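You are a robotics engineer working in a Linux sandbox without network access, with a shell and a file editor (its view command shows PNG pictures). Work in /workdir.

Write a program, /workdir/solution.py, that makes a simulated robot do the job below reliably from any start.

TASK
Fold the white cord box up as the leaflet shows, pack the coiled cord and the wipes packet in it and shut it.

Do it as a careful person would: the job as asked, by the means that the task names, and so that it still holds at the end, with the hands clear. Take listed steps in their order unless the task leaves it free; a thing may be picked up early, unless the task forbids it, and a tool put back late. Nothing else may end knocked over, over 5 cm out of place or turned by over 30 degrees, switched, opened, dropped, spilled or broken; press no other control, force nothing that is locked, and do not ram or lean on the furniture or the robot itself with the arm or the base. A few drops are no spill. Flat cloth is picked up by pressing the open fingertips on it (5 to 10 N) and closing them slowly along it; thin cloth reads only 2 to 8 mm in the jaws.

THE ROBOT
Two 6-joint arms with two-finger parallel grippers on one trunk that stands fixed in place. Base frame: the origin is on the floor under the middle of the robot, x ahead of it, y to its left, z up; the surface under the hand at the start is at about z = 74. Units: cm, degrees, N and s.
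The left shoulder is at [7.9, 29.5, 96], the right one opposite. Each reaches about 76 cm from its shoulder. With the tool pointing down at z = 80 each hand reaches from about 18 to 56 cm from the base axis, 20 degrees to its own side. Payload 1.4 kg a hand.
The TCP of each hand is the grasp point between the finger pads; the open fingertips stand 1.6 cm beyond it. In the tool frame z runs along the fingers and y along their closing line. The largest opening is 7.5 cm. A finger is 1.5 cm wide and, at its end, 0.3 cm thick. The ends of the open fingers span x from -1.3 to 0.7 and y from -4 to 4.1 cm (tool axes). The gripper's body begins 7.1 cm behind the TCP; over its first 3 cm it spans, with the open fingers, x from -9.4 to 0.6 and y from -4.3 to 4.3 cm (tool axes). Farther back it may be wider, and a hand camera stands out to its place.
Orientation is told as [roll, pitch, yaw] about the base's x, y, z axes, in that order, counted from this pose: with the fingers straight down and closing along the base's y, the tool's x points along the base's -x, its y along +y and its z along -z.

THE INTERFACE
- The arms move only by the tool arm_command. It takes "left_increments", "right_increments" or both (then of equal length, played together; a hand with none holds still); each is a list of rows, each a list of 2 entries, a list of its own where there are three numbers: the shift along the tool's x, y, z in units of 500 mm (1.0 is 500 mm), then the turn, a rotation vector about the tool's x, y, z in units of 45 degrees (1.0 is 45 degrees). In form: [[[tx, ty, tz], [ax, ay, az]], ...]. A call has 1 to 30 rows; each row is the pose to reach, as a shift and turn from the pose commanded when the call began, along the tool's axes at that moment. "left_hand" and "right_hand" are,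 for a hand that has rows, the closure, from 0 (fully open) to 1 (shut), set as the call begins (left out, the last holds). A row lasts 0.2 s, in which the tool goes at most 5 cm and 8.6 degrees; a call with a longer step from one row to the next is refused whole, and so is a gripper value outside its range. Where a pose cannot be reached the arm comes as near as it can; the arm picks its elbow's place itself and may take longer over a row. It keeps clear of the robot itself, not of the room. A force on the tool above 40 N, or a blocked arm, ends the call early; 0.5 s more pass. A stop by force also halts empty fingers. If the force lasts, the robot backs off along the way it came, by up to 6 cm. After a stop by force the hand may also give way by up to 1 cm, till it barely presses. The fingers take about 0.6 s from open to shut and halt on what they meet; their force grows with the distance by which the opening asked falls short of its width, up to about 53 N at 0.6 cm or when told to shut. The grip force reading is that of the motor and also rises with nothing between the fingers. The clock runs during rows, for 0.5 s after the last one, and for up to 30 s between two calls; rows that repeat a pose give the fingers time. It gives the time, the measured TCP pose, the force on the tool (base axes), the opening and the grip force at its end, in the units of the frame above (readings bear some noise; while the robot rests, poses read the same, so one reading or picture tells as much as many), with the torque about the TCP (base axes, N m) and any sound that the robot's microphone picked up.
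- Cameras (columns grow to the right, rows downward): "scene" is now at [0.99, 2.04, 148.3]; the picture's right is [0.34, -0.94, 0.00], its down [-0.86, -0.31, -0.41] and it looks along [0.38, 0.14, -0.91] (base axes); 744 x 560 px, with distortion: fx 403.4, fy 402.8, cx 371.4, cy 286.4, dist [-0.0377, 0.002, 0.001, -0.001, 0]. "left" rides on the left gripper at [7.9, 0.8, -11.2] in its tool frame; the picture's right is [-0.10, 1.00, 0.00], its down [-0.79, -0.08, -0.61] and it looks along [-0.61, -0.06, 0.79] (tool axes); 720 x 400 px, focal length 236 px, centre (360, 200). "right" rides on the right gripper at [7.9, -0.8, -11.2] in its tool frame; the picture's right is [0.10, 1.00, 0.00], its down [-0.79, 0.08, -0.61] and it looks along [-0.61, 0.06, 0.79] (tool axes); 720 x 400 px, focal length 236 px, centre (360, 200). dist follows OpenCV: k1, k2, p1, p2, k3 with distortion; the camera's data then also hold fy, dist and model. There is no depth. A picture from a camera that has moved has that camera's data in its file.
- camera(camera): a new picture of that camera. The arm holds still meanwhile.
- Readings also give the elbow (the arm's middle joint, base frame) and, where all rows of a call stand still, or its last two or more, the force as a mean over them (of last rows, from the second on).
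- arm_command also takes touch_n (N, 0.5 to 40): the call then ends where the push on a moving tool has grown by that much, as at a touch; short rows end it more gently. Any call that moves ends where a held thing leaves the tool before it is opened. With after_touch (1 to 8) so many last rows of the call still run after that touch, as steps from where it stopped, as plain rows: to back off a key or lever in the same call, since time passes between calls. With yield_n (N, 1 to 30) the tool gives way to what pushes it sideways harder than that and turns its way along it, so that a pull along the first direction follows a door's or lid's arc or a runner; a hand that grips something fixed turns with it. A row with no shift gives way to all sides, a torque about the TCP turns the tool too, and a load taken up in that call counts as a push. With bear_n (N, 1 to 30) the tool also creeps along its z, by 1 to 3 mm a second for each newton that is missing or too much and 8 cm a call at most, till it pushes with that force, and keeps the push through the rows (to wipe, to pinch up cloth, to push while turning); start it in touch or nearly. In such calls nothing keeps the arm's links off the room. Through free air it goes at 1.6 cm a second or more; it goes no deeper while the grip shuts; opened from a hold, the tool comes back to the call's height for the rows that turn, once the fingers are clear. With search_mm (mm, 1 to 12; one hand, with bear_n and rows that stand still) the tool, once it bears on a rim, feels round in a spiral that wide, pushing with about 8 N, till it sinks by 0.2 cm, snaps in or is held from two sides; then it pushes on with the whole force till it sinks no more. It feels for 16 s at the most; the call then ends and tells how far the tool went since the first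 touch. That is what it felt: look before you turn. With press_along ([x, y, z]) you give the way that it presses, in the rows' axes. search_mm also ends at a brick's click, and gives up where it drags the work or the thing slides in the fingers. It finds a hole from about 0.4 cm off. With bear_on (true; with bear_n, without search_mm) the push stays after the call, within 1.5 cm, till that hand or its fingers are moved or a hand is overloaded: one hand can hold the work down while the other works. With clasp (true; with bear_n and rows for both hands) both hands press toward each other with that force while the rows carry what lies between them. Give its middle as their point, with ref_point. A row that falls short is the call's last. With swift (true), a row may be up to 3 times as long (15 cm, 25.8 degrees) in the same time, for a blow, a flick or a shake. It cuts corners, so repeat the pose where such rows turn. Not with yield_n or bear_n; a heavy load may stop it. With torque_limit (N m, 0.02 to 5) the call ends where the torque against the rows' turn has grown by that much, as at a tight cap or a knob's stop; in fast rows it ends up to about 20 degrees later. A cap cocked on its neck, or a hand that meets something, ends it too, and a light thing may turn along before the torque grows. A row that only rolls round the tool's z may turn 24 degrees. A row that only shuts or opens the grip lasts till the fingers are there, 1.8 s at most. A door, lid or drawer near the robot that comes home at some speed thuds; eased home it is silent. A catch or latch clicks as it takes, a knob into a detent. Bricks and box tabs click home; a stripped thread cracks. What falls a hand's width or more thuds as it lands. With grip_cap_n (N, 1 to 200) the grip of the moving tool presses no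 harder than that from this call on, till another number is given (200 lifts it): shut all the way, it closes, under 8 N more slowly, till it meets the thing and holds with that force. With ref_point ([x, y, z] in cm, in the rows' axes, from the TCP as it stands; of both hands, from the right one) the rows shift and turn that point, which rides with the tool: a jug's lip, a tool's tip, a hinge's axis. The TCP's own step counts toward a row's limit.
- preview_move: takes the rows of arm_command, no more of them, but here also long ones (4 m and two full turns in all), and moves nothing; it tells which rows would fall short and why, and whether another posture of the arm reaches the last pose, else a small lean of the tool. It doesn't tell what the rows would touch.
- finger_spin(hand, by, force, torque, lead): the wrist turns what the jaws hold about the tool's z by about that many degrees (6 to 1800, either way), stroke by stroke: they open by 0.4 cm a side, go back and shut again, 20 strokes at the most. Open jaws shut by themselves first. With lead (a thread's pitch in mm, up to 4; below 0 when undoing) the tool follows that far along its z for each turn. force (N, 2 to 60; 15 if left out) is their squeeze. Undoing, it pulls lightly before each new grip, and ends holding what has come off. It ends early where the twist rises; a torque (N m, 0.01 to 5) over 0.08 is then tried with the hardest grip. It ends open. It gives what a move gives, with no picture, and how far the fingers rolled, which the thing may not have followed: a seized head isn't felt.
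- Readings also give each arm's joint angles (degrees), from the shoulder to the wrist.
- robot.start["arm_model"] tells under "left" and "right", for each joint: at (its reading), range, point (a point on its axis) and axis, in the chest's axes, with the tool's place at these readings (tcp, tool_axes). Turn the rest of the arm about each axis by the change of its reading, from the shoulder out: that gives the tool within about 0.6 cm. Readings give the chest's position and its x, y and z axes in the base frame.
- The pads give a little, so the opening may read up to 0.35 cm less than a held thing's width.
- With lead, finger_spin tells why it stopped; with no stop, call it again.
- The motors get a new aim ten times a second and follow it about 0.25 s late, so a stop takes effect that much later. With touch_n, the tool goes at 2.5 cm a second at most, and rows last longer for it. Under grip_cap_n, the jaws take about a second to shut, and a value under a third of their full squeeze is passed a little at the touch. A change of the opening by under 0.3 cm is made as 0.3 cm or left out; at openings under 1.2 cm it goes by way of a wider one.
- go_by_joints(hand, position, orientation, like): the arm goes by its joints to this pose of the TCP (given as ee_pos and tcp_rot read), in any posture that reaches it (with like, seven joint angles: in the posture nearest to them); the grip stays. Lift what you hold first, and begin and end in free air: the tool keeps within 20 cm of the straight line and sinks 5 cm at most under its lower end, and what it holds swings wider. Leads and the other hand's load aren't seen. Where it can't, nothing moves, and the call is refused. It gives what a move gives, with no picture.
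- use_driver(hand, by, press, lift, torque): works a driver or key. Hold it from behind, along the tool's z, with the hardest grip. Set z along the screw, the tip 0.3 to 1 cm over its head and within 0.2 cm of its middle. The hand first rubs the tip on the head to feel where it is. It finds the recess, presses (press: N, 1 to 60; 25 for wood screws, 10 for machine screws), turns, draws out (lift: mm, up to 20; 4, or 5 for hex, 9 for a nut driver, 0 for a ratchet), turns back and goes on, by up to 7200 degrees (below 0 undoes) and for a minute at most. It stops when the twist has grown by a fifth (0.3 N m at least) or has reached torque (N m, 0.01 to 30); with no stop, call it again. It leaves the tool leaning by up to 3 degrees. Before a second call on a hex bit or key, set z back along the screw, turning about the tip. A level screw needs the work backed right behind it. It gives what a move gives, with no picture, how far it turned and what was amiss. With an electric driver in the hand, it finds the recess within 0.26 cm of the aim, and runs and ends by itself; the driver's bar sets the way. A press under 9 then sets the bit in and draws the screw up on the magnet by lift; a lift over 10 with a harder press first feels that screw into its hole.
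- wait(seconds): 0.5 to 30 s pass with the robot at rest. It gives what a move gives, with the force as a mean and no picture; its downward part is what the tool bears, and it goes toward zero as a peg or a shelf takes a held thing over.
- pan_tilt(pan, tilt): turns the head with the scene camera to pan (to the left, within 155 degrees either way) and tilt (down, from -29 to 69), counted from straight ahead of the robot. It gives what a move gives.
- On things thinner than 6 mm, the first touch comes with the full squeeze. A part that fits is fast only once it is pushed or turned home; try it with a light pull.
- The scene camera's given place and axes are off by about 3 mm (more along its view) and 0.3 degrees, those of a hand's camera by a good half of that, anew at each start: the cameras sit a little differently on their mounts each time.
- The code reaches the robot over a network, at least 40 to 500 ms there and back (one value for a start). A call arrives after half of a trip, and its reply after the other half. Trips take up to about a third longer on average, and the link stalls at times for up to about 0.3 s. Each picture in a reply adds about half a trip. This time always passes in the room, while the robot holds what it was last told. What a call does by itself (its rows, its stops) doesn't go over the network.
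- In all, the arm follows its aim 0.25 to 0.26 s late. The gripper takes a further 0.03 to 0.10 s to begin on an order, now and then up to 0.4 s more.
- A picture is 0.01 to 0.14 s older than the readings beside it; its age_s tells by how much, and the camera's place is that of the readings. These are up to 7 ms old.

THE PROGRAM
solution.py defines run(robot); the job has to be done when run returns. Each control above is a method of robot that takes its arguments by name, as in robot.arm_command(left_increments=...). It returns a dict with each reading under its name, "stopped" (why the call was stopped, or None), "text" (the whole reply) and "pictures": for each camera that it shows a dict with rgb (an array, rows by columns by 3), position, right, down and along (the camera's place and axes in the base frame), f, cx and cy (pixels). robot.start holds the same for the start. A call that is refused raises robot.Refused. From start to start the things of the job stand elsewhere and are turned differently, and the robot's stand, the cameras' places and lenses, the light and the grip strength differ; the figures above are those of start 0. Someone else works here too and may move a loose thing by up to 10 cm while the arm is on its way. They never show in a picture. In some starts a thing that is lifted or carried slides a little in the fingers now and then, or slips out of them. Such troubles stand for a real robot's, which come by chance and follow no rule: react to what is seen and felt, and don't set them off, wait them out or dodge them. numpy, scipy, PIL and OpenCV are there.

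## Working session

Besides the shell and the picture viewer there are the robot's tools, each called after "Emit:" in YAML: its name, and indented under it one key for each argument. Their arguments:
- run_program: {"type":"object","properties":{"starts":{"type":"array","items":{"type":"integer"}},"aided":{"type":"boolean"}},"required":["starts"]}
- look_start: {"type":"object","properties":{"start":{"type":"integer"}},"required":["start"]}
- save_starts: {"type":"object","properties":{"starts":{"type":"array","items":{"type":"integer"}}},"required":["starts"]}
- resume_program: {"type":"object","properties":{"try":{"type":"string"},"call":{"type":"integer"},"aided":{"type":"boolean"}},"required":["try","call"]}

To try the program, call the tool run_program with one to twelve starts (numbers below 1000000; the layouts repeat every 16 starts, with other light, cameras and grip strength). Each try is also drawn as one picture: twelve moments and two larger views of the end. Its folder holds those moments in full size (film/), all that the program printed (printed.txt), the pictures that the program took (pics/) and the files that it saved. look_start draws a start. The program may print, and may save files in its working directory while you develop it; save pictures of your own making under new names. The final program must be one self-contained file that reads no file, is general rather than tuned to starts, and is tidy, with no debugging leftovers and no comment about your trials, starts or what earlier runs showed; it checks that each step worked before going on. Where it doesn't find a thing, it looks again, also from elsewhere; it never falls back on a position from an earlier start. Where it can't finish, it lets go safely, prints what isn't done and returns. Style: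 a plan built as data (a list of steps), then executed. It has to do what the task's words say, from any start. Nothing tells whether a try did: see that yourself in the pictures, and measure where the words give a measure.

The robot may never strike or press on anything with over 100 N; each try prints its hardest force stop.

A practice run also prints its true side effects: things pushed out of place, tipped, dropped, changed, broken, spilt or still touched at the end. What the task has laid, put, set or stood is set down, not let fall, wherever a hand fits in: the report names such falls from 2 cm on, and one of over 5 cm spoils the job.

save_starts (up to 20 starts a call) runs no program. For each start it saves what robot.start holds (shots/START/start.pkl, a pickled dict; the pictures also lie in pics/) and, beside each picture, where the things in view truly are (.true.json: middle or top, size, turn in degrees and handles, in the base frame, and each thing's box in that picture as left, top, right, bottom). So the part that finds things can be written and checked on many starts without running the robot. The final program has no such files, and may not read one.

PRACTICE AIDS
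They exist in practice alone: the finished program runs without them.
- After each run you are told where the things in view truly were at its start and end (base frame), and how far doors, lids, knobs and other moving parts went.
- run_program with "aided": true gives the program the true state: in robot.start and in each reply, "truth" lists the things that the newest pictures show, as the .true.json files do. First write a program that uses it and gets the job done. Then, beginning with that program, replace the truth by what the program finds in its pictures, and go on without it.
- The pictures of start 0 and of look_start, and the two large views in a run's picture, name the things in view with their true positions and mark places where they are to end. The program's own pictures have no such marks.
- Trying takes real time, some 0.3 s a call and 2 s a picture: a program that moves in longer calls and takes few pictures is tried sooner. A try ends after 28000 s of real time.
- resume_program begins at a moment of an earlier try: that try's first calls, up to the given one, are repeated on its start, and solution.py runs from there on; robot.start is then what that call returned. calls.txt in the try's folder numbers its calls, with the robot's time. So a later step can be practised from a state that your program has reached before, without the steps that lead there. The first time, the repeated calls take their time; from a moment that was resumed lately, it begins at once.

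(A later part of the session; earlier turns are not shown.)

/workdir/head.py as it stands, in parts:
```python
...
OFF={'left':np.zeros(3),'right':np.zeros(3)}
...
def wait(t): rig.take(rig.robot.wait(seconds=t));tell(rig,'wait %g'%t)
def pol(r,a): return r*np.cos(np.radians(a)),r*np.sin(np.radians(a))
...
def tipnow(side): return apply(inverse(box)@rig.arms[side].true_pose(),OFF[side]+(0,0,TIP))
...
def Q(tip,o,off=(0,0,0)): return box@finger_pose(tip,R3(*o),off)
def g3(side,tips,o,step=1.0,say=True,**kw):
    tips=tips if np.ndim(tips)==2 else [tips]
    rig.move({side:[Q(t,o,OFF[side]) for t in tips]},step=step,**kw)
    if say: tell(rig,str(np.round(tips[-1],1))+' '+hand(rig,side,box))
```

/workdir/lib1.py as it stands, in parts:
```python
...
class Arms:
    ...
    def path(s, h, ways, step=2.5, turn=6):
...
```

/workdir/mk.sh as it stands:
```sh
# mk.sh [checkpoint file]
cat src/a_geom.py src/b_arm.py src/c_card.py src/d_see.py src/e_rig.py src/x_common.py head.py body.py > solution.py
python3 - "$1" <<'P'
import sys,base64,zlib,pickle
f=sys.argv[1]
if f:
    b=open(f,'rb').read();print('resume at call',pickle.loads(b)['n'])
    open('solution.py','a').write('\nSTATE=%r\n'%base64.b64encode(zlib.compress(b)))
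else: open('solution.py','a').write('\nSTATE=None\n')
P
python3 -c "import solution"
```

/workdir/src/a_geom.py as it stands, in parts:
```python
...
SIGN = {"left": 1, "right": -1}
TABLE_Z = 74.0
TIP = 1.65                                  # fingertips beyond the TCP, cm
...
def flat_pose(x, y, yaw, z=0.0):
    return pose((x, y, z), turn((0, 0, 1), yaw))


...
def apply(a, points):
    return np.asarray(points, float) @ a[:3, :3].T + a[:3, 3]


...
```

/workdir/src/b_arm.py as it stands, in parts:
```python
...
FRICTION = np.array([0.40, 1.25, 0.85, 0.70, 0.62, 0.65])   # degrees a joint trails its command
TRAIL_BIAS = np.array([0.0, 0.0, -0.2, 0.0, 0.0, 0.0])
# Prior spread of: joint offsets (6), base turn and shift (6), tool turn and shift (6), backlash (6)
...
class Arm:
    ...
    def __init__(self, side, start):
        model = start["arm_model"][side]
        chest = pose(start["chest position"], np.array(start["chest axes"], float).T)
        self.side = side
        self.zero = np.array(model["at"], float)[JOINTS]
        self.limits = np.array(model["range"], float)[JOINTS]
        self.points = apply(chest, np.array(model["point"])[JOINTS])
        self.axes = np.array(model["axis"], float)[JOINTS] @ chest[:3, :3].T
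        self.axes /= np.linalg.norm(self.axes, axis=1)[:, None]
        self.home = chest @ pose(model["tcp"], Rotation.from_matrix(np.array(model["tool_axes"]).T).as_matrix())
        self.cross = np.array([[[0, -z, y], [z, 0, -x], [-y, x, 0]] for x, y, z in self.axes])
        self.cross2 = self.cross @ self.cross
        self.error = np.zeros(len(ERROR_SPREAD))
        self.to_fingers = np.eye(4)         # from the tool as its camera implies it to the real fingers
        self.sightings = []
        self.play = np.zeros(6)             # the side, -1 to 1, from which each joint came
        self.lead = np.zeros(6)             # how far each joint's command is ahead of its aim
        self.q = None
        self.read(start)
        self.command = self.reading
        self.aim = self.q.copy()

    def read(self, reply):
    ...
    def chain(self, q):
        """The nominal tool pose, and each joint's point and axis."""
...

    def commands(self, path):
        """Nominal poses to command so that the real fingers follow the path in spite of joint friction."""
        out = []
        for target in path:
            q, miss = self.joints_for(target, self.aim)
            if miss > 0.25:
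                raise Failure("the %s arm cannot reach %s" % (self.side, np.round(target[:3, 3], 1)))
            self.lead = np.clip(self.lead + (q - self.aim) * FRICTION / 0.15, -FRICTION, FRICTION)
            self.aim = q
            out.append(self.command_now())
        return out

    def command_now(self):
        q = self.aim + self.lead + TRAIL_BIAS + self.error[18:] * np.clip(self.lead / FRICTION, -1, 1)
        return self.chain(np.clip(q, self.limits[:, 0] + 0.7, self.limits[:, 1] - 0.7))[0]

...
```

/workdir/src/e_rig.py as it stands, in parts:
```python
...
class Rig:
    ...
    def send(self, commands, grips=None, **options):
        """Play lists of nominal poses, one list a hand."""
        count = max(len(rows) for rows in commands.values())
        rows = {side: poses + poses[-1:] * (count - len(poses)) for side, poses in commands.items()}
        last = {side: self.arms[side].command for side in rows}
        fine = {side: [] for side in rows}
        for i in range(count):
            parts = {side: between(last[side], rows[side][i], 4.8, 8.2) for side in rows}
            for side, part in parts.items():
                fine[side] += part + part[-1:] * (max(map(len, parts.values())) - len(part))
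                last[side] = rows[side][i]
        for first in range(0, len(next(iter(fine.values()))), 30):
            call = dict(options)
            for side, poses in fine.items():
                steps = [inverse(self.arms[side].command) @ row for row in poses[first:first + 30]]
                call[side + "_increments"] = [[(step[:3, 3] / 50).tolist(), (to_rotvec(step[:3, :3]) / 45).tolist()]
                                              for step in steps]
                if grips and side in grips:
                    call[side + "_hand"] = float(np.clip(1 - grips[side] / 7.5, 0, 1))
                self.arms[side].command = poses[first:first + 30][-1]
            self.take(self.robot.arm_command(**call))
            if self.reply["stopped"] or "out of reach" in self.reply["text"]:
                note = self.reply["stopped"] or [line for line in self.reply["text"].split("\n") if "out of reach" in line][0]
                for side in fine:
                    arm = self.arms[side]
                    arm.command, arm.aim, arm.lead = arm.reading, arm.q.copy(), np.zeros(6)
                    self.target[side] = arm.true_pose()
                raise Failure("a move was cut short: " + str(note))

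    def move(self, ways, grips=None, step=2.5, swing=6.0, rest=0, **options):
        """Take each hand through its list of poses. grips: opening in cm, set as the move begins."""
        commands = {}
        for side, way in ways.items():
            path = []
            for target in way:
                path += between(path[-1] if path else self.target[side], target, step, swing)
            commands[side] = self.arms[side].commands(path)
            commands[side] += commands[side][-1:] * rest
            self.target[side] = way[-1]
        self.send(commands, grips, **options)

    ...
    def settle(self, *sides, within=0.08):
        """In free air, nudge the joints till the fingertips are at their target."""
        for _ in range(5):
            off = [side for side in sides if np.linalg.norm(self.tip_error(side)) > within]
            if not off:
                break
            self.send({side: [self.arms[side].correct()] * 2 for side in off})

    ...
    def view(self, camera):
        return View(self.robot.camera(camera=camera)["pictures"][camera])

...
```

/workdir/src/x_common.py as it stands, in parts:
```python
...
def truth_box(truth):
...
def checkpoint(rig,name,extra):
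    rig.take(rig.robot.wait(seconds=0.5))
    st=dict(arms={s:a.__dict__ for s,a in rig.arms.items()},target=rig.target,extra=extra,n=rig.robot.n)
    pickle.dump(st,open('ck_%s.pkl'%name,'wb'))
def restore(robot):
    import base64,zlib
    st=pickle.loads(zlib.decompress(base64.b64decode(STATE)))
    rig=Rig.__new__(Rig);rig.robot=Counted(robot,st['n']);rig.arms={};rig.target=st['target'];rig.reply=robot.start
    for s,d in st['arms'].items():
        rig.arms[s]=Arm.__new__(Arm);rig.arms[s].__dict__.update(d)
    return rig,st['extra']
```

Emit:
resume_program:
  try: "009_start4"
  call: 44

```text
start 4: the program ran to its end; ended at 154 s after 84 calls; force stops 1, the hardest at 40 N; side effects: none; picture: runs/021_start4/film.png
truly, at the start (base frame, cm): white cord box middle [37.6, 4.7, 74.1], turned -91.0 degrees; coiled cord middle [48.0, 26.0, 74.8], turned 103.0 degrees; white cord box inside top [37.8, 4.7, 74.3], turned -91.0 degrees; wipes packet middle [33.4, -21.0, 74.8], turned 142.0 degrees; white cord box right front ear middle [28.6, -6.0, 74.1], turned to -0.0 degrees (shut 90.0, open 0.0); white cord box right side middle [37.5, -6.1, 74.1], turned to -0.0 degrees (shut 90.0, open 0.0); white cord box right back ear middle [46.0, -6.1, 74.1], turned to 0.0 degrees (shut 90.0, open 0.0); white cord box front wall middle [29.0, 4.8, 74.1], turned to -0.0 degrees (shut 90.0, open 0.0); white cord box left front ear middle [28.9, 15.5, 74.1], turned to -0.0 degrees (shut 90.0, open 0.0); white cord box wall top middle [26.3, 4.8, 74.1], turned to -0.0 degrees (shut 90.0, open 0.0); white cord box inner wall middle [23.6, 4.8, 74.1], turned to 0.0 degrees (shut 90.0, open 0.0); white cord box left side middle [37.7,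 15.5, 74.1], turned to -0.0 degrees (shut 90.0, open 0.0); white cord box back wall middle [46.2, 4.6, 74.1], turned to -0.0 degrees (shut 90.0, open 0.0); white cord box right lid wing middle [54.5, -5.2, 74.1], turned to 0.0 degrees (shut 90.0, open 0.0); white cord box left back ear middle [46.3, 15.3, 74.1], turned to 0.0 degrees (shut 90.0, open 0.0); white cord box lid middle [54.3, 4.5, 74.1], turned to -0.0 degrees (shut 90.0, open 0.0)
truly, at the end (base frame, cm): white cord box middle [37.6, 4.7, 74.1], turned -91.0 degrees; coiled cord middle [48.1, 25.9, 74.8], turned 104.0 degrees; white cord box inside top [37.8, 4.7, 74.3], turned -91.0 degrees; wipes packet middle [33.4, -21.0, 74.8], turned 142.0 degrees; white cord box right side middle [37.5, -6.1, 74.1], turned to -0.0 degrees (shut 90.0, open 0.0); white cord box right back ear middle [46.0, -6.1, 74.1], turned to 0.0 degrees (shut 90.0, open 0.0); white cord box left side middle [37.7, 15.5, 74.1], turned to -0.0 degrees (shut 90.0, open 0.0); white cord box left back ear middle [46.3, 15.3, 74.1], turned to 0.0 degrees (shut 90.0, open 0.0); white cord box right front ear middle [28.6, -6.0, 74.1], turned to -0.0 degrees (shut 90.0, open 0.0); white cord box left front ear middle [28.9, 15.5, 74.1], turned to -0.0 degrees (shut 90.0, open 0.0); white cord box right lid wing middle [54.5, -5.2, 74.1], turned to 0.0 degrees (shut 90.0, open 0.0); white cord box left lid wing middle [54.7, 14.2, 74.1], turned to 0.0 degrees (shut 90.0, open 0.0); white cord box back wall middle [46.2, 4.6, 74.1], turned to -0.0 degrees (shut 90.0, open 0.0); white cord box front wall middle [29.0, 4.8, 74.1], turned to -0.0 degrees (shut 90.0, open 0.0); white cord box lid middle [54.3, 4.5, 74.1], turned to -0.0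 degrees (shut 90.0, open 0.0); white cord box wall top middle [26.3, 4.8, 74.1], turned to -0.0 degrees (shut 90.0, open 0.0)
truly, parts that move: white cord box right front ear turns from 90 (shut) to 0 (open) degrees: -0 at the start, -0 to -0 on the way, -0 at the end; white cord box right side turns from 90 (shut) to 0 (open) degrees: -0 at the start, -0 to -0 on the way, -0 at the end; white cord box right back ear turns from 90 (shut) to 0 (open) degrees: 0 at the start, 0 to 0 on the way, 0 at the end; white cord box front wall turns from 90 (shut) to 0 (open) degrees: -0 at the start, -0 to -0 on the way, -0 at the end; white cord box left front ear turns from 90 (shut) to 0 (open) degrees: -0 at the start, -0 to -0 on the way, -0 at the end; white cord box wall top turns from 90 (shut) to 0 (open) degrees: -0 at the start, -0 to -0 on the way, -0 at the end; white cord box inner wall turns from 90 (shut) to 0 (open) degrees: 0 at the start, 0 to 0 on the way, 0 at the end; white cord box left side turns from 90 (shut) to 0 (open) degrees: -0 at the start, -0 to -0 on the way, -0 at the end
0 [-65.76  -0.19] 0.6398938622492552 -1.8086163796233874 2.9812708941016828
1 [-28.99  -1.4 ] 2.437862861221707 -2.42822658086061 8.134171247584089
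2 [-85.28   0.93] 1.0911967980638464 -1.0394044546794277 2.933122355984665
3 [-7.93  0.15] 1.15109582766343 -11.705490657147106 0.6295603693469047
4 [-11.24   0.01] 0.3271990570010895 -3.5957010108391647 6.637399642737563
5 [-8.67  0.01] 0.10991662874997646 -2.189652764391191 2.703249191875692
```

```bash
cd /workdir && python3 - <<'E'
import re
s=open('src/b_arm.py').read()
s=s.replace("TRAIL_BIAS =","STIFFNESS = np.array([80.0, 80.0, 80.0, 10.0, 10.0, 10.0])  # N m a radian\nTRAIL_BIAS =")
s=s.replace("""        self.q = None
        self.read(start)""","""        self.push = np.zeros(3)             # the force that the fingertips are to exert
        self.q = None
        self.read(start)""")
s=s.replace('''    def commands(self, path):
        """Nominal poses to command so that the real fingers follow the path in spite of joint friction."""
        out = []
        for target in path:
''','''    def commands(self, path, pushes):
        """Nominal poses to command so that the real fingers follow the path and push, soft joints and all."""
        out = []
        for target, self.push in zip(path, pushes):
''')
s=s.replace('''        q = self.aim + self.lead + TRAIL_BIAS + self.error[18:] * np.clip(self.lead / FRICTION, -1, 1)
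''','''        tool, points, axes = self.chain(self.aim)
        torque = np.cross(axes, apply(tool, (0, 0, TIP)) - points) @ self.push / 100
        q = self.aim + self.lead + TRAIL_BIAS + self.error[18:] * np.clip(self.lead / FRICTION, -1, 1) \\
            + np.degrees(torque / STIFFNESS)
''')
open('src/b_arm.py','w').write(s)
s=open('src/e_rig.py').read()
s=s.replace('''def move(self, ways, grips=None, step=2.5, swing=6.0, rest=0, **options):
        """Take each hand through its list of poses. grips: opening in cm, set as the move begins."""''','''def move(self, ways, grips=None, pushes=None, step=2.5, swing=6.0, rest=0, **options):
        """Take each hand through its list of poses.

        grips: opening in cm, set as the move begins. pushes: the force to exert by the end, which then stays."""''')
s=s.replace('''            commands[side] = self.arms[side].commands(path)
''','''            arm = self.arms[side]
            push = (pushes or {}).get(side, arm.push)
            path += path[-1:] * (int(np.linalg.norm(push - arm.push) / 2.5) + 1 - len(path))
            commands[side] = arm.commands(path, np.linspace(arm.push, push, len(path) + 1)[1:])
''')
s=s.replace("arm.command, arm.aim, arm.lead = arm.reading, arm.q.copy(), np.zeros(6)","arm.command, arm.aim, arm.lead, arm.push = arm.reading, arm.q.copy(), np.zeros(6), np.zeros(3)")
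open('src/e_rig.py','w').write(s)
s=open('src/x_common.py').read()
s=s.replace("rig.arms[s].__dict__.update(d)","rig.arms[s].push=np.zeros(3);rig.arms[s].__dict__.update(d)")
open('src/x_common.py','w').write(s)
s=open('head.py').read()
s=s.replace('''def g3(side,tips,o,step=1.0,say=True,**kw):
''','''def g3(side,tips,o,step=1.0,say=True,F=None,**kw):
    if F is not None: kw['pushes']={side:box[:3,:3]@np.array(F,float)}
''')
open('head.py','w').write(s)
E
cat > body.py <<'E'
def exp():
    g3('right',(4.5,-12.8,3),(10,0,0),3,say=False);rig.settle('right')
    g3('right',(4.5,-12.8,.3),(10,0,0),.5,say=False)
    g3('right',(4.5,-12.8,.3),(10,0,0),.5,F=(0,0,-18))
    OFF['left']=np.array([-.6,-.17,0]);u=4;v=13.1
    def ed(l):
        T={t['name'][15:]:t for t in rig.reply['truth']}
        e=[(T[n]['handles'][0][2]-74.15)*1.145 for n in ('left front ear','left back ear') if n in T]
        print(l,tipnow('left'),rig.arms['left'].force.round(0),np.round(e,1),T[''] ['centre'][:2])
    for o,seq in (((0,0,-20),[(0,-p,-20) for p in (10,20,30)]+[(-r,-30,-20) for r in (12,24,36)]+[(-36,-30,-10),(-36,-30,0),(-50,-30,0)]),):
        print(o)
        g3('left',(u,15,2),o,3,say=False);rig.settle('left')
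        g3('left',(u,13.6,0),o,.5,say=False,F=(0,0,-2))
        g3('left',(u,v,0),o,.4,say=False,F=(0,-8,-2));ed('in')
        g3('left',(u,v,2),o,.4,say=False,F=(0,-8,0));ed('up')
        for o in seq:
            g3('left',(u,v,2),o,.4,swing=3,say=False);ed(o)
        for u in (2,0):
            g3('left',(u,v,1.5),o,.4,swing=3,say=False);ed(u)
    rig.view('left');rig.view('scene')
    checkpoint(rig,'u',box)
E
sh mk.sh runs/009_start4/ck_cal.pkl
```

```text
resume at call 44
```

Emit:
resume_program:
  try: "009_start4"
  call: 44
  aided: true

```text
start 4: the program ran to its end; ended at 87 s after 31 calls; force stops 0; side effects: cord box right side is still touched; cord box left side is still touched; picture: runs/022_start4/film.png
truly, at the start (base frame, cm): white cord box middle [37.6, 4.7, 74.1], turned -91.0 degrees; coiled cord middle [48.0, 26.0, 74.8], turned 103.0 degrees; white cord box inside top [37.8, 4.7, 74.3], turned -91.0 degrees; wipes packet middle [33.4, -21.0, 74.8], turned 142.0 degrees; white cord box right front ear middle [28.6, -6.0, 74.1], turned to -0.0 degrees (shut 90.0, open 0.0); white cord box right side middle [37.5, -6.1, 74.1], turned to -0.0 degrees (shut 90.0, open 0.0); white cord box right back ear middle [46.0, -6.1, 74.1], turned to 0.0 degrees (shut 90.0, open 0.0); white cord box front wall middle [29.0, 4.8, 74.1], turned to -0.0 degrees (shut 90.0, open 0.0); white cord box left front ear middle [28.9, 15.5, 74.1], turned to -0.0 degrees (shut 90.0, open 0.0); white cord box wall top middle [26.3, 4.8, 74.1], turned to -0.0 degrees (shut 90.0, open 0.0); white cord box inner wall middle [23.6, 4.8, 74.1], turned to 0.0 degrees (shut 90.0, open 0.0); white cord box left side middle [37.7,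 15.5, 74.1], turned to -0.0 degrees (shut 90.0, open 0.0); white cord box back wall middle [46.2, 4.6, 74.1], turned to -0.0 degrees (shut 90.0, open 0.0); white cord box right lid wing middle [54.5, -5.2, 74.1], turned to 0.0 degrees (shut 90.0, open 0.0); white cord box left back ear middle [46.3, 15.3, 74.1], turned to 0.0 degrees (shut 90.0, open 0.0); white cord box lid middle [54.3, 4.5, 74.1], turned to -0.0 degrees (shut 90.0, open 0.0)
truly, at the end (base frame, cm): white cord box middle [37.4, 4.4, 75.8], turned -90.0 degrees; coiled cord middle [48.0, 26.0, 74.8], turned 103.0 degrees; white cord box inside top [37.6, 4.4, 75.9], turned -90.0 degrees; wipes packet middle [33.4, -21.0, 74.8], turned 142.0 degrees; white cord box left side middle [37.4, 15.1, 77.2], turned to 1.0 degrees (shut 90.0, open 0.0); white cord box right back ear middle [46.0, -6.2, 74.4], turned to 1.1 degrees (shut 90.0, open 0.0); white cord box right side middle [37.4, -6.3, 74.4], turned to 1.1 degrees (shut 90.0, open 0.0); white cord box left front ear middle [28.6, 15.1, 77.2], turned to -0.0 degrees (shut 90.0, open 0.0); white cord box left back ear middle [46.0, 15.1, 77.2], turned to 0.1 degrees (shut 90.0, open 0.0); white cord box right lid wing middle [54.4, -5.2, 74.4], turned to 0.2 degrees (shut 90.0, open 0.0); white cord box right front ear middle [28.6, -6.3, 74.4], turned to -0.0 degrees (shut 90.0, open 0.0); white cord box back wall middle [46.1, 4.4, 75.7], turned to -0.2 degrees (shut 90.0, open 0.0); white cord box front wall middle [28.8, 4.4, 75.8], turned to -0.0 degrees (shut 90.0, open 0.0); white cord box wall top middle [26.1, 4.4, 75.8], turned to -0.0 degrees (shut 90.0, open 0.0); white cord box inner wall middle [23.5, 4.4, 75.8], turned to -0.0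 degrees (shut 90.0, open 0.0); white cord box lid middle [54.2, 4.4, 75.7], turned to -0.0 degrees (shut 90.0, open 0.0)
truly, parts that move: white cord box right front ear turns from 90 (shut) to 0 (open) degrees: -0 at the start, -0 to -0 on the way, -0 at the end; white cord box right side turns from 90 (shut) to 0 (open) degrees: -0 at the start, -0.3 to 1.1 on the way, 1.1 at the end; white cord box right back ear turns from 90 (shut) to 0 (open) degrees: 0 at the start, 0 to 1.1 on the way, 1.1 at the end; white cord box front wall turns from 90 (shut) to 0 (open) degrees: -0 at the start, -0 to -0 on the way, -0 at the end; white cord box left front ear turns from 90 (shut) to 0 (open) degrees: -0 at the start, -0 to -0 on the way, -0 at the end; white cord box wall top turns from 90 (shut) to 0 (open) degrees: -0 at the start, -0 to -0 on the way, -0 at the end; white cord box inner wall turns from 90 (shut) to 0 (open) degrees: 0 at the start, 0 to 0 on the way, -0 at the end; white cord box left side turns from 90 (shut) to 0 (open) degrees: -0 at the start, -0 to 1 on the way, 1 at the end
[  4.5 -12.8   0.3] r [  4.47 -13.06  -0.09] F [ 3.  2. 20.] | Rs-0.3 Rb0.8 | 37.6 4.7 74.2 y-0.8 t0
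(0, 0, -20)
in [ 3.91 12.73 -0.04] [-7.  9.  4.] [0.1 0.1] [33.4, -21.0]
up [ 3.98 12.6   1.87] [ 1.  6. -3.] [1.8 1.8] [33.4, -21.0]
(0, -10, -20) [ 3.94 12.62  2.05] [ 6.  4. -1.] [2. 2.] [33.4, -21.0]
(0, -20, -20) [ 3.89 12.51  2.05] [ 5.  2. -2.] [2.  1.9] [33.4, -21.0]
(0, -30, -20) [ 3.82 12.52  2.04] [ 5.  3. -3.] [2.  1.9] [33.4, -21.0]
(-12, -30, -20) [ 3.81 12.56  1.95] [-6.  5.  1.] [1.9 1.9] [33.4, -21.0]
(-24, -30, -20) [ 3.8  12.57  2.01] [-5.  4.  2.] [2. 2.] [33.4, -21.0]
(-36, -30, -20) [ 3.79 12.62  2.03] [-5.  4.  2.] [2. 2.] [33.4, -21.0]
(-36, -30, -10) [ 3.56 12.47  2.29] [ 3.  9. -4.] [2.5 2.5] [33.4, -21.0]
(-36, -30, 0) [ 3.55 12.57  2.22] [ 5.  9. -4.] [2.5 2.5] [33.4, -21.0]
(-50, -30, 0) [ 3.4  12.56  1.89] [-3.  4.  5.] [2.2 2.2] [33.4, -21.0]
2 [ 0.58 11.75  1.9 ] [1. 3. 3.] [2.9 2.9] [33.4, -21.0]
0 [-1.36 11.56  2.28] [ 3.  2. -5.] [3.4 3.4] [33.4, -21.0]
```

```bash
cd /workdir && cat >> head.py <<'E'
def sidetip(s,a,r,off=0.45,u=0):
    v,w=pol(r,a);dv,dw=pol(off,a-90);return (u,s*(8.42+v+dv),max(0.15+w+dw,0.25))
E
cat > body.py <<'E'
def exp():
    OFF['left']=np.array([-.6,-.17,0])
    g3('left',(-1.3,11.5,2.2),(-55,-10,0),.4,F=(0,0,0))
    OFF['left']=np.zeros(3)
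    g3('right',(4.5,-12.8,.3),(10,0,0),.5,F=(0,0,0),say=False)
    g3('left',(-1.3,10.8,0.9),(-55,0,0),.4)
    g3('right',[(4.5,-12,4),(0,-2,4)],(25,0,0),2)
    g3('right',(0,-2,.3),(25,0,0),.4,F=(0,0,-20))
    g3('left',(0,11.6,0.5),(-55,0,0),.4)
    at=10
    for a in (30,45,10,60,20,90,30,120,45,150,120,90,60):
        g3('left',[sidetip(1,x,3.5) for x in np.linspace(at,a,int(abs(a-at)/8)+2)[1:]],(-55,0,0),.8);at=a
    wait(5);wait(20)
    rig.view('left');rig.view('scene')
    checkpoint(rig,'s',box)
E
sh mk.sh runs/022_start4/ck_u.pkl
```

```text
resume at call 75
```

Emit:
resume_program:
  try: "022_start4"
  call: 75
  aided: true

```text
start 4: the program ran to its end; ended at 151 s after 24 calls; force stops 0; side effects: cord box is still touched; picture: runs/023_start4/film.png
truly, at the start (base frame, cm): white cord box middle [37.6, 4.7, 74.1], turned -91.0 degrees; coiled cord middle [48.0, 26.0, 74.8], turned 103.0 degrees; white cord box inside top [37.8, 4.7, 74.3], turned -91.0 degrees; wipes packet middle [33.4, -21.0, 74.8], turned 142.0 degrees; white cord box right front ear middle [28.6, -6.0, 74.1], turned to -0.0 degrees (shut 90.0, open 0.0); white cord box right side middle [37.5, -6.1, 74.1], turned to -0.0 degrees (shut 90.0, open 0.0); white cord box right back ear middle [46.0, -6.1, 74.1], turned to 0.0 degrees (shut 90.0, open 0.0); white cord box front wall middle [29.0, 4.8, 74.1], turned to -0.0 degrees (shut 90.0, open 0.0); white cord box left front ear middle [28.9, 15.5, 74.1], turned to -0.0 degrees (shut 90.0, open 0.0); white cord box wall top middle [26.3, 4.8, 74.1], turned to -0.0 degrees (shut 90.0, open 0.0); white cord box inner wall middle [23.6, 4.8, 74.1], turned to 0.0 degrees (shut 90.0, open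 0.0); white cord box left side middle [37.7, 15.5, 74.1], turned to -0.0 degrees (shut 90.0, open 0.0); white cord box back wall middle [46.2, 4.6, 74.1], turned to -0.0 degrees (shut 90.0, open 0.0); white cord box right lid wing middle [54.5, -5.2, 74.1], turned to 0.0 degrees (shut 90.0, open 0.0); white cord box left back ear middle [46.3, 15.3, 74.1], turned to 0.0 degrees (shut 90.0, open 0.0); white cord box lid middle [54.3, 4.5, 74.1], turned to -0.0 degrees (shut 90.0, open 0.0)
truly, at the end (base frame, cm): white cord box middle [37.2, 3.8, 74.1], turned -89.0 degrees; coiled cord middle [48.0, 26.0, 74.8], turned 103.0 degrees; white cord box inside top [37.4, 3.8, 74.3], turned -89.0 degrees; wipes packet middle [33.4, -21.0, 74.8], turned 142.0 degrees; white cord box left side middle [36.9, 14.6, 74.3], turned to 4.2 degrees (shut 90.0, open 0.0); white cord box right side middle [37.5, -7.0, 74.2], turned to 1.3 degrees (shut 90.0, open 0.0); white cord box front wall middle [28.6, 3.6, 74.2], turned to 0.1 degrees (shut 90.0, open 0.0); white cord box left back ear middle [45.5, 14.7, 74.3], turned to 0.1 degrees (shut 90.0, open 0.0); white cord box back wall middle [45.8, 4.0, 74.1], turned to 0.1 degrees (shut 90.0, open 0.0); white cord box left front ear middle [28.1, 14.3, 74.3], turned to -0.0 degrees (shut 90.0, open 0.0); white cord box wall top middle [25.9, 3.5, 74.2], turned to -0.0 degrees (shut 90.0, open 0.0); white cord box right front ear middle [28.6, -7.2, 74.2], turned to 0.1 degrees (shut 90.0, open 0.0); white cord box right back ear middle [46.0, -6.7, 74.2], turned to 1.0 degrees (shut 90.0, open 0.0); white cord box inner wall middle [23.2, 3.5, 74.2], turned to -0.0 degrees (shut 90.0, open 0.0); white cord box left lid wing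 middle [54.0, 13.9, 74.2], turned to -0.0 degrees (shut 90.0, open 0.0); white cord box lid middle [53.9, 4.2, 74.2], turned to -0.0 degrees (shut 90.0, open 0.0)
truly, parts that move: white cord box right front ear turns from 90 (shut) to 0 (open) degrees: -0 at the start, -0 to 0.1 on the way, 0.1 at the end; white cord box right side turns from 90 (shut) to 0 (open) degrees: -0 at the start, -0.3 to 1.4 on the way, 1.3 at the end; white cord box right back ear turns from 90 (shut) to 0 (open) degrees: 0 at the start, 0 to 1.1 on the way, 1 at the end; white cord box front wall turns from 90 (shut) to 0 (open) degrees: -0 at the start, -0 to 0.1 on the way, 0.1 at the end; white cord box left front ear turns from 90 (shut) to 0 (open) degrees: -0 at the start, -0 to -0 on the way, -0 at the end; white cord box wall top turns from 90 (shut) to 0 (open) degrees: -0 at the start, -0 to -0 on the way, -0 at the end; white cord box inner wall turns from 90 (shut) to 0 (open) degrees: 0 at the start, 0 to 0 on the way, -0 at the end; white cord box left side turns from 90 (shut) to 0 (open) degrees: -0 at the start, -0 to 22.1 on the way, 4.2 at the end
[-1.3 11.5  2.2] l [-0.75 11.53  1.97] F [-4. -1.  3.] | Ls1.6 Rs1.3 Rb1.1 | 37.4 4.4 75.6 y0.0 t7
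[-1.3 10.8  0.9] l [-0.78 11.35  0.6 ] F [-4.  1.  3.] | Ls1.6 Rs1.3 Rb1.1 | 37.4 4.4 75.2 y0.4 t5
[ 0 -2  4] r [-0.11 -2.01  4.08] F [-7. -3.  2.] | Ls1.6 Rs1.3 Rb1.1 | 37.2 3.8 75.2 y1.4 t5
[ 0.  -2.   0.3] r [-1.39 -3.79 -0.25] F [ 0. -1. 25.] | Ls18.3 Rs1.4 Rb1.1 | 37.2 3.8 74.1 y1.4 t0
[ 0.  11.6  0.5] l [-0.94 11.63  0.19] F [-6. -4.  3.] | Ls12.3 Rs1.4 Rb1.1 | 37.2 3.8 74.1 y1.4 t0
[ 0.  11.7  1.5] l [-0.6  11.85  0.92] F [ 4.  4. -6.] | Ls13.6 Rs1.4 Rb1.1 | 37.2 3.8 74.1 y1.4 t0
[ 0.  11.2  2.3] l [-0.51 11.83  1.3 ] F [ 4.  5. -7.] | Ls18.2 Rs1.4 Rb1.1 | 37.2 3.8 74.1 y1.4 t0
[ 0.  11.9  0.3] l [ 0.15 12.26  0.16] F [-5. -2.  4.] | Ls6.2 Rs1.4 Rb1.1 | 37.2 3.8 74.1 y1.4 t0
[ 0.  10.6  3. ] l [-0.13 11.79  1.72] F [ 5.  8. -6.] | Ls22.1 Rs1.4 Rb1.1 | 37.2 3.8 74.1 y1.4 t0
[ 0.  11.9  0.9] l [ 0.25 12.12  0.76] F [-5. -3.  5.] | Ls4.0 Rs1.4 Rb1.1 | 37.2 3.8 74.1 y1.4 t0
[0.  8.9 3.6] l [-0.17  9.07  3.35] F [ 5.  1. -3.] | Ls4.1 Rs1.4 Rb1.1 | 37.2 3.8 74.1 y1.4 t0
[ 0.  11.7  1.5] l [ 0.15 11.91  1.31] F [-5. -3.  4.] | Ls4.1 Rs1.4 Rb1.1 | 37.2 3.8 74.1 y1.4 t0
[0.  7.1 3.4] l [-0.18  7.17  3.16] F [3. 2. 0.] | Ls4.1 Rs1.4 Rb1.1 | 37.2 3.8 74.1 y1.4 t0
[ 0.  11.2  2.3] l [ 0.12 11.28  2.17] F [-5. -3.  3.] | Ls4.1 Rs1.4 Rb1.1 | 37.2 3.8 74.1 y1.4 t0
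[0.  5.6 2.3] l [-0.19  5.62  2.31] F [1. 3. 3.] | Ls4.1 Rs1.3 Rb1.1 | 37.2 3.8 74.1 y1.4 t0
[0.  7.1 3.4] l [0.38 6.95 3.3 ] F [ 1. -1. -5.] | Ls4.1 Rs1.3 Rb1.1 | 37.2 3.8 74.1 y1.4 t0
[0.  8.9 3.6] l [-0.    9.    3.29] F [-5. -2.  2.] | Ls4.1 Rs1.3 Rb1.1 | 37.2 3.8 74.1 y1.4 t0
[ 0.  10.6  3. ] l [ 0.08 10.76  2.79] F [-6. -3.  2.] | Ls4.2 Rs1.3 Rb1.1 | 37.2 3.8 74.1 y1.4 t0
wait 5 | Ls4.2 Rs1.3 Rb1.1 | 37.2 3.8 74.1 y1.4 t0
wait 20 | Ls4.2 Rs1.3 Rb1.0 | 37.2 3.8 74.1 y1.4 t0
```

```bash
cd /workdir && cat >> head.py <<'E'
def rebox():
    global box
    box=flat_pose(*truth_box(rig.reply['truth']),TABLE_Z)
E
cat > body.py <<'E'
def exp():
    OFF['left']=np.array([-.6,-.17,0])
    g3('left',(-1.3,11.5,2.2),(-55,-10,0),.4,F=(0,0,0),say=False)
    OFF['left']=np.zeros(3)
    g3('right',(4.5,-12.8,.3),(10,0,0),.5,F=(0,0,0),say=False)
    g3('left',(-1.3,10.8,0.9),(-55,0,0),.4,say=False)
    g3('right',[(4.5,-12,4),(0,0,4)],(15,0,0),2,say=False)
    g3('right',(0,0,.2),(15,0,0),.4,say=False)
    g3('right',(0,0,.3),(15,0,0),.4,F=(0,0,-20));rebox()
    g3('left',(0,11.6,0.4),(-55,0,0),.4)
    at=10
    for a in (20,30,45,15,60,20,90,30,120,45,150,120,90,60):
        f=6 if a>at else 0
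        for x in np.linspace(at,a,int(abs(a-at)/15)+2)[1:]:
            g3('left',sidetip(1,x,3.3),(-55,0,0),.5,say=x==a,F=(0,*pol(f,x+90)))
        at=a
    wait(5);wait(20)
    rig.view('left');rig.view('scene')
    checkpoint(rig,'s',box)
E
sh mk.sh runs/022_start4/ck_u.pkl
```

```text
resume at call 75
```

Emit:
resume_program:
  try: "022_start4"
  call: 75
  aided: true

```text
start 4: the program ran to its end; ended at 182 s after 66 calls; force stops 0; side effects: cord box is still touched; picture: runs/024_start4/film.png
truly, at the start (base frame, cm): white cord box middle [37.6, 4.7, 74.1], turned -91.0 degrees; coiled cord middle [48.0, 26.0, 74.8], turned 103.0 degrees; white cord box inside top [37.8, 4.7, 74.3], turned -91.0 degrees; wipes packet middle [33.4, -21.0, 74.8], turned 142.0 degrees; white cord box right front ear middle [28.6, -6.0, 74.1], turned to -0.0 degrees (shut 90.0, open 0.0); white cord box right side middle [37.5, -6.1, 74.1], turned to -0.0 degrees (shut 90.0, open 0.0); white cord box right back ear middle [46.0, -6.1, 74.1], turned to 0.0 degrees (shut 90.0, open 0.0); white cord box front wall middle [29.0, 4.8, 74.1], turned to -0.0 degrees (shut 90.0, open 0.0); white cord box left front ear middle [28.9, 15.5, 74.1], turned to -0.0 degrees (shut 90.0, open 0.0); white cord box wall top middle [26.3, 4.8, 74.1], turned to -0.0 degrees (shut 90.0, open 0.0); white cord box inner wall middle [23.6, 4.8, 74.1], turned to 0.0 degrees (shut 90.0, open 0.0); white cord box left side middle [37.7, 15.5, 74.1], turned to -0.0 degrees (shut 90.0, open 0.0); white cord box back wall middle [46.2, 4.6, 74.1], turned to -0.0 degrees (shut 90.0, open 0.0); white cord box right lid wing middle [54.5, -5.2, 74.1], turned to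 0.0 degrees (shut 90.0, open 0.0); white cord box left back ear middle [46.3, 15.3, 74.1], turned to 0.0 degrees (shut 90.0, open 0.0); white cord box lid middle [54.3, 4.5, 74.1], turned to -0.0 degrees (shut 90.0, open 0.0)
truly, at the end (base frame, cm): white cord box middle [37.1, 3.8, 74.1], turned -88.0 degrees; coiled cord middle [48.0, 26.0, 74.8], turned 103.0 degrees; white cord box inside top [37.3, 3.8, 74.3], turned -88.0 degrees; wipes packet middle [33.4, -21.0, 74.8], turned 142.0 degrees; white cord box left side middle [36.9, 12.9, 76.4], turned to 73.2 degrees (shut 90.0, open 0.0); white cord box back wall middle [45.8, 4.1, 74.1], turned to 0.1 degrees (shut 90.0, open 0.0); white cord box front wall middle [28.5, 3.6, 74.2], turned to 0.0 degrees (shut 90.0, open 0.0); white cord box left back ear middle [45.5, 13.2, 76.4], turned to -1.2 degrees (shut 90.0, open 0.0); white cord box left front ear middle [28.1, 12.7, 76.4], turned to -1.2 degrees (shut 90.0, open 0.0); white cord box right side middle [37.4, -6.9, 74.2], turned to 1.3 degrees (shut 90.0, open 0.0); white cord box wall top middle [25.8, 3.5, 74.2], turned to -0.0 degrees (shut 90.0, open 0.0); white cord box right back ear middle [46.0, -6.7, 74.2], turned to 1.0 degrees (shut 90.0, open 0.0); white cord box inner wall middle [23.2, 3.4, 74.2], turned to -0.0 degrees (shut 90.0, open 0.0); white cord box right front ear middle [28.6, -7.2, 74.2], turned to 0.0 degrees (shut 90.0, open 0.0); white cord box lid middle [53.9, 4.3, 74.2], turned to -0.1 degrees (shut 90.0, open 0.0); white cord box left lid wing middle [53.9, 14.0, 74.2], turned to -0.0 degrees (shut 90.0, open 0.0)
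truly, parts that move: white cord box right front ear turns from 90 (shut) to 0 (open) degrees: -0 at the start, -0 to -0 on the way, 0 at the end; white cord box right side turns from 90 (shut) to 0 (open) degrees: -0 at the start, -0 to 4 on the way, 1.3 at the end; white cord box right back ear turns from 90 (shut) to 0 (open) degrees: 0 at the start, 0 to 1.1 on the way, 1 at the end; white cord box front wall turns from 90 (shut) to 0 (open) degrees: -0 at the start, -0 to 0.1 on the way, 0 at the end; white cord box left front ear turns from 90 (shut) to 0 (open) degrees: -0 at the start, -3.3 to -0 on the way, -1.2 at the end; white cord box wall top turns from 90 (shut) to 0 (open) degrees: -0 at the start, -0 to -0 on the way, -0 at the end; white cord box inner wall turns from 90 (shut) to 0 (open) degrees: 0 at the start, 0 to 0 on the way, -0 at the end; white cord box left side turns from 90 (shut) to 0 (open) degrees: -0 at the start, -0 to 136.7 on the way, 73.2 at the end
[0.  0.  0.3] r [-0.5  -0.32 -0.14] F [ 3.  3. 19.] | Ls18.9 Rs1.4 Rb1.1 | 37.2 3.9 74.1 y1.6 t0
[ 0.  11.6  0.4] l [-0.43 11.87  0.16] F [1. 2. 3.] | Ls17.4 Rs1.4 Rb1.1 | 37.2 3.9 74.1 y1.6 t0
[ 0.  11.7  0.9] l [-0.5  11.53  1.21] F [ 2.  1. -8.] | Ls27.6 Rs1.4 Rb1.1 | 37.2 3.9 74.1 y1.6 t0
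[ 0.  11.5  1.4] l [-0.42 11.11  1.97] F [ 4.  5. -8.] | Ls38.6 Rs1.4 Rb1.1 | 37.2 3.9 74.1 y1.6 t0
[ 0.  11.1  2.2] l [-0.44 10.65  2.51] F [ 5.  5. -8.] | Ls48.3 Rs1.4 Rb1.1 | 37.2 3.9 74.1 y1.6 t0
[ 0.  11.7  0.6] l [ 0.04 11.76  0.6 ] F [-4. -1.  3.] | Ls24.1 Rs1.4 Rb1.1 | 37.2 3.9 74.1 y1.6 t0
[ 0.  10.5  2.8] l [-0.11  9.97  3.13] F [ 4.  5. -7.] | Ls64.6 Rs1.4 Rb1.1 | 37.2 3.9 74.1 y1.6 t0
[ 0.  11.7  0.9] l [ 0.11 11.59  1.08] F [-3. -2.  3.] | Ls30.0 Rs1.4 Rb1.1 | 37.2 3.9 74.1 y1.6 t0
[0.  8.9 3.4] l [-0.35  8.3   3.98] F [ 4.  5. -4.] | Ls93.4 Rs1.4 Rb1.1 | 37.2 3.8 74.1 y1.6 t0
[ 0.  11.5  1.4] l [ 0.06 11.54  1.4 ] F [-4. -3.  3.] | Ls45.4 Rs1.3 Rb1.1 | 37.2 3.8 74.1 y1.6 t0
[0.  7.2 3.2] l [-0.54  6.91  3.13] F [0. 4. 6.] | Ls117.2 Rs1.3 Rb1.1 | 37.2 3.8 74.1 y1.6 t0
[ 0.  11.1  2.2] l [ 0.13 11.2   2.03] F [-6. -2.  2.] | Ls58.7 Rs1.3 Rb1.1 | 37.2 3.8 74.1 y1.6 t0
[0.  5.8 2.2] l [-0.4   5.96  2.33] F [-2.  4. 10.] | Ls136.7 Rs1.3 Lf-3.3 Lb-3.3 Rb1.1 | 37.2 3.8 74.1 y1.6 t0
[0.  7.2 3.2] l [-0.12  7.24  3.26] F [-0. -0. -4.] | Ls113.8 Rs1.3 Lf-1.2 Lb-1.3 Rb1.0 | 37.2 3.8 74.1 y1.6 t0
[0.  8.9 3.4] l [0.15 8.89 3.42] F [-2. -2. -1.] | Ls86.1 Rs1.3 Lf-1.2 Lb-1.3 Rb1.0 | 37.2 3.8 74.1 y1.6 t0
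[ 0.  10.5  2.8] l [ 0.17 10.54  2.71] F [-6. -3.  2.] | Ls73.2 Rs1.3 Lf-1.2 Lb-1.3 Rb1.0 | 37.2 3.8 74.1 y1.6 t0
wait 5 | Ls73.2 Rs1.3 Lf-1.2 Lb-1.2 Rb1.0 | 37.1 3.8 74.1 y1.8 t0
wait 20 | Ls73.2 Rs1.3 Lf-1.2 Lb-1.2 Rb1.0 | 37.1 3.8 74.1 y1.8 t0
```

```bash
cd /workdir && cat >> head.py <<'E'
def sweep(side,at,a,f,o,r=3.3,say=True):
    s=SIGN[side]
    for x in np.linspace(at,a,int(abs(a-at)/15)+2)[1:]:
        fv,fw=pol(f,x+90)
        g3(side,sidetip(s,x,r),o,.6,say=say and x==a,F=(0,s*fv,fw))
E
cat > body.py <<'E'
def exp():
    o=(-45,0,0)
    g3('right',(0,0,.2),(15,0,0),.4,say=False,F=(0,0,0))
    g3('right',[(0,0,1),(0,-4,1),(0,-4,.2)],(20,0,0),.6,say=False)
    g3('right',(0,-4,.3),(20,0,0),.4,F=(0,0,-15));rebox()
    sweep('left',60,145,5,o);sweep('left',145,55,0,o)
    sweep('left',55,145,5,o);wait(30);sweep('left',145,55,0,o)
    sweep('left',55,160,8,(-35,0,0));sweep('left',160,65,0,o)
    sweep('left',65,172,12,(-25,0,0));rig.view('left');rig.view('scene');sweep('left',172,65,0,o)
    wait(30)
    checkpoint(rig,'s',box)
E
sh mk.sh runs/024_start4/ck_s.pkl
```

```text
resume at call 141
```

Emit:
resume_program:
  try: "024_start4"
  call: 141
  aided: true

```text
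start 4: the program ran to its end; ended at 311 s after 66 calls; force stops 0; side effects: cord box is still touched; cord box left side is still touched; picture: runs/025_start4/film.png
truly, at the start (base frame, cm): white cord box middle [37.6, 4.7, 74.1], turned -91.0 degrees; coiled cord middle [48.0, 26.0, 74.8], turned 103.0 degrees; white cord box inside top [37.8, 4.7, 74.3], turned -91.0 degrees; wipes packet middle [33.4, -21.0, 74.8], turned 142.0 degrees; white cord box right front ear middle [28.6, -6.0, 74.1], turned to -0.0 degrees (shut 90.0, open 0.0); white cord box right side middle [37.5, -6.1, 74.1], turned to -0.0 degrees (shut 90.0, open 0.0); white cord box right back ear middle [46.0, -6.1, 74.1], turned to 0.0 degrees (shut 90.0, open 0.0); white cord box front wall middle [29.0, 4.8, 74.1], turned to -0.0 degrees (shut 90.0, open 0.0); white cord box left front ear middle [28.9, 15.5, 74.1], turned to -0.0 degrees (shut 90.0, open 0.0); white cord box wall top middle [26.3, 4.8, 74.1], turned to -0.0 degrees (shut 90.0, open 0.0); white cord box inner wall middle [23.6, 4.8, 74.1], turned to 0.0 degrees (shut 90.0, open 0.0); white cord box left side middle [37.7, 15.5, 74.1], turned to -0.0 degrees (shut 90.0, open 0.0); white cord box back wall middle [46.2, 4.6, 74.1], turned to -0.0 degrees (shut 90.0, open 0.0); white cord box right lid wing middle [54.5, -5.2, 74.1], turned to 0.0 degrees (shut 90.0, open 0.0); white cord box left back ear middle [46.3, 15.3, 74.1], turned to 0.0 degrees (shut 90.0, open 0.0); white cord box lid middle [54.3, 4.5, 74.1], turned to -0.0 degrees (shut 90.0, open 0.0)
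truly, at the end (base frame, cm): white cord box middle [37.1, 3.7, 74.1], turned -88.0 degrees; coiled cord middle [48.0, 26.0, 74.8], turned 103.0 degrees; white cord box inside top [37.3, 3.7, 74.3], turned -88.0 degrees; wipes packet middle [33.4, -21.0, 74.8], turned 142.0 degrees; white cord box left side middle [36.8, 13.6, 75.9], turned to 49.5 degrees (shut 90.0, open 0.0); white cord box right side middle [37.4, -7.1, 74.2], turned to 1.1 degrees (shut 90.0, open 0.0); white cord box left front ear middle [28.0, 13.4, 75.9], turned to -0.8 degrees (shut 90.0, open 0.0); white cord box left back ear middle [45.4, 13.9, 75.9], turned to -0.9 degrees (shut 90.0, open 0.0); white cord box front wall middle [28.5, 3.5, 74.2], turned to 0.0 degrees (shut 90.0, open 0.0); white cord box back wall middle [45.7, 4.0, 74.1], turned to 0.1 degrees (shut 90.0, open 0.0); white cord box right back ear middle [46.0, -6.8, 74.2], turned to 0.9 degrees (shut 90.0, open 0.0); white cord box right front ear middle [28.6, -7.3, 74.2], turned to 0.0 degrees (shut 90.0, open 0.0); white cord box wall top middle [25.8, 3.4, 74.2], turned to -0.0 degrees (shut 90.0, open 0.0); white cord box inner wall middle [23.1, 3.3, 74.2], turned to -0.0 degrees (shut 90.0, open 0.0); white cord box lid middle [53.8, 4.2, 74.2], turned to -0.1 degrees (shut 90.0, open 0.0); white cord box left lid wing middle [53.8, 13.9, 74.2], turned to -0.0 degrees (shut 90.0, open 0.0)
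truly, parts that move: white cord box right front ear turns from 90 (shut) to 0 (open) degrees: -0 at the start, -0 to -0 on the way, 0 at the end; white cord box right side turns from 90 (shut) to 0 (open) degrees: -0 at the start, -0 to 4 on the way, 1.1 at the end; white cord box right back ear turns from 90 (shut) to 0 (open) degrees: 0 at the start, 0 to 1.1 on the way, 0.9 at the end; white cord box front wall turns from 90 (shut) to 0 (open) degrees: -0 at the start, -0 to 0.1 on the way, 0 at the end; white cord box left front ear turns from 90 (shut) to 0 (open) degrees: -0 at the start, -8.4 to -0 on the way, -0.8 at the end; white cord box wall top turns from 90 (shut) to 0 (open) degrees: -0 at the start, -0 to -0 on the way, -0 at the end; white cord box inner wall turns from 90 (shut) to 0 (open) degrees: 0 at the start, 0 to 0 on the way, -0 at the end; white cord box left side turns from 90 (shut) to 0 (open) degrees: -0 at the start, -0 to 138.6 on the way, 49.5 at the end
[ 0.  -4.   0.3] r [-0.19 -4.37  0.01] F [ 2.  3. 14.] | Ls73.2 Rs1.3 Lf-1.2 Lb-1.2 Rb1.0 | 37.1 3.8 74.1 y1.8 t0
[0.  6.  2.4] l [-0.45  5.86  2.56] F [0. 3. 9.] | Ls135.8 Rs1.3 Lf-2.3 Lb-2.3 Rb1.0 Rw0.5 | 37.1 3.8 74.1 y1.6 t0
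[ 0.  10.7  2.6] l [ 0.17 10.75  2.56] F [-6. -2.  2.] | Ls75.4 Rs1.2 Lf-1.1 Lb-1.1 Rb1.0 | 37.1 3.8 74.1 y1.6 t0
[0.  6.  2.4] l [-0.43  5.92  2.52] F [0. 4. 8.] | Ls135.7 Rs1.2 Lf-2.0 Lb-2.0 Rb1.0 Rw0.5 | 37.1 3.8 74.1 y1.6 t0
wait 30 | Ls138.6 Rs1.2 Lf-8.4 Lb-8.4 Rb1.0 Rw0.5 | 37.1 3.7 74.1 y1.5 t0
[ 0.  10.7  2.6] l [ 0.1  10.71  2.48] F [-5. -1.  3.] | Ls82.5 Rs1.2 Lf-0.9 Lb-0.9 Rb0.9 | 37.1 3.7 74.1 y1.5 t0
[0.  5.5 1.7] l [-0.44  5.96  0.45] F [-5.  2.  5.] | Ls58.9 Rs1.2 Lf-0.9 Lb-0.9 Rb0.9 | 37.1 3.7 74.1 y1.5 t0
[ 0.  10.2  3. ] l [0.06 9.99 3.11] F [-5. -3.  3.] | Ls50.3 Rs1.2 Lf-0.9 Lb-0.9 Rb0.9 | 37.1 3.7 74.1 y1.5 t0
[0.  5.2 1.1] l [-0.42  5.71  0.09] F [-4.  2. 10.] | Ls66.3 Rs1.2 Lf-0.9 Lb-0.9 Rb0.9 Rw0.5 | 37.1 3.7 74.1 y1.5 t0
[ 0.  10.2  3. ] l [ 0.08 10.08  3.14] F [-6. -3.  2.] | Ls50.0 Rs1.1 Lf-0.9 Lb-0.9 Rb0.9 | 37.1 3.7 74.1 y1.5 t0
wait 30 | Ls49.5 Rs1.1 Lf-0.8 Lb-0.9 Rb0.9 | 37.1 3.7 74.1 y1.5 t0
```

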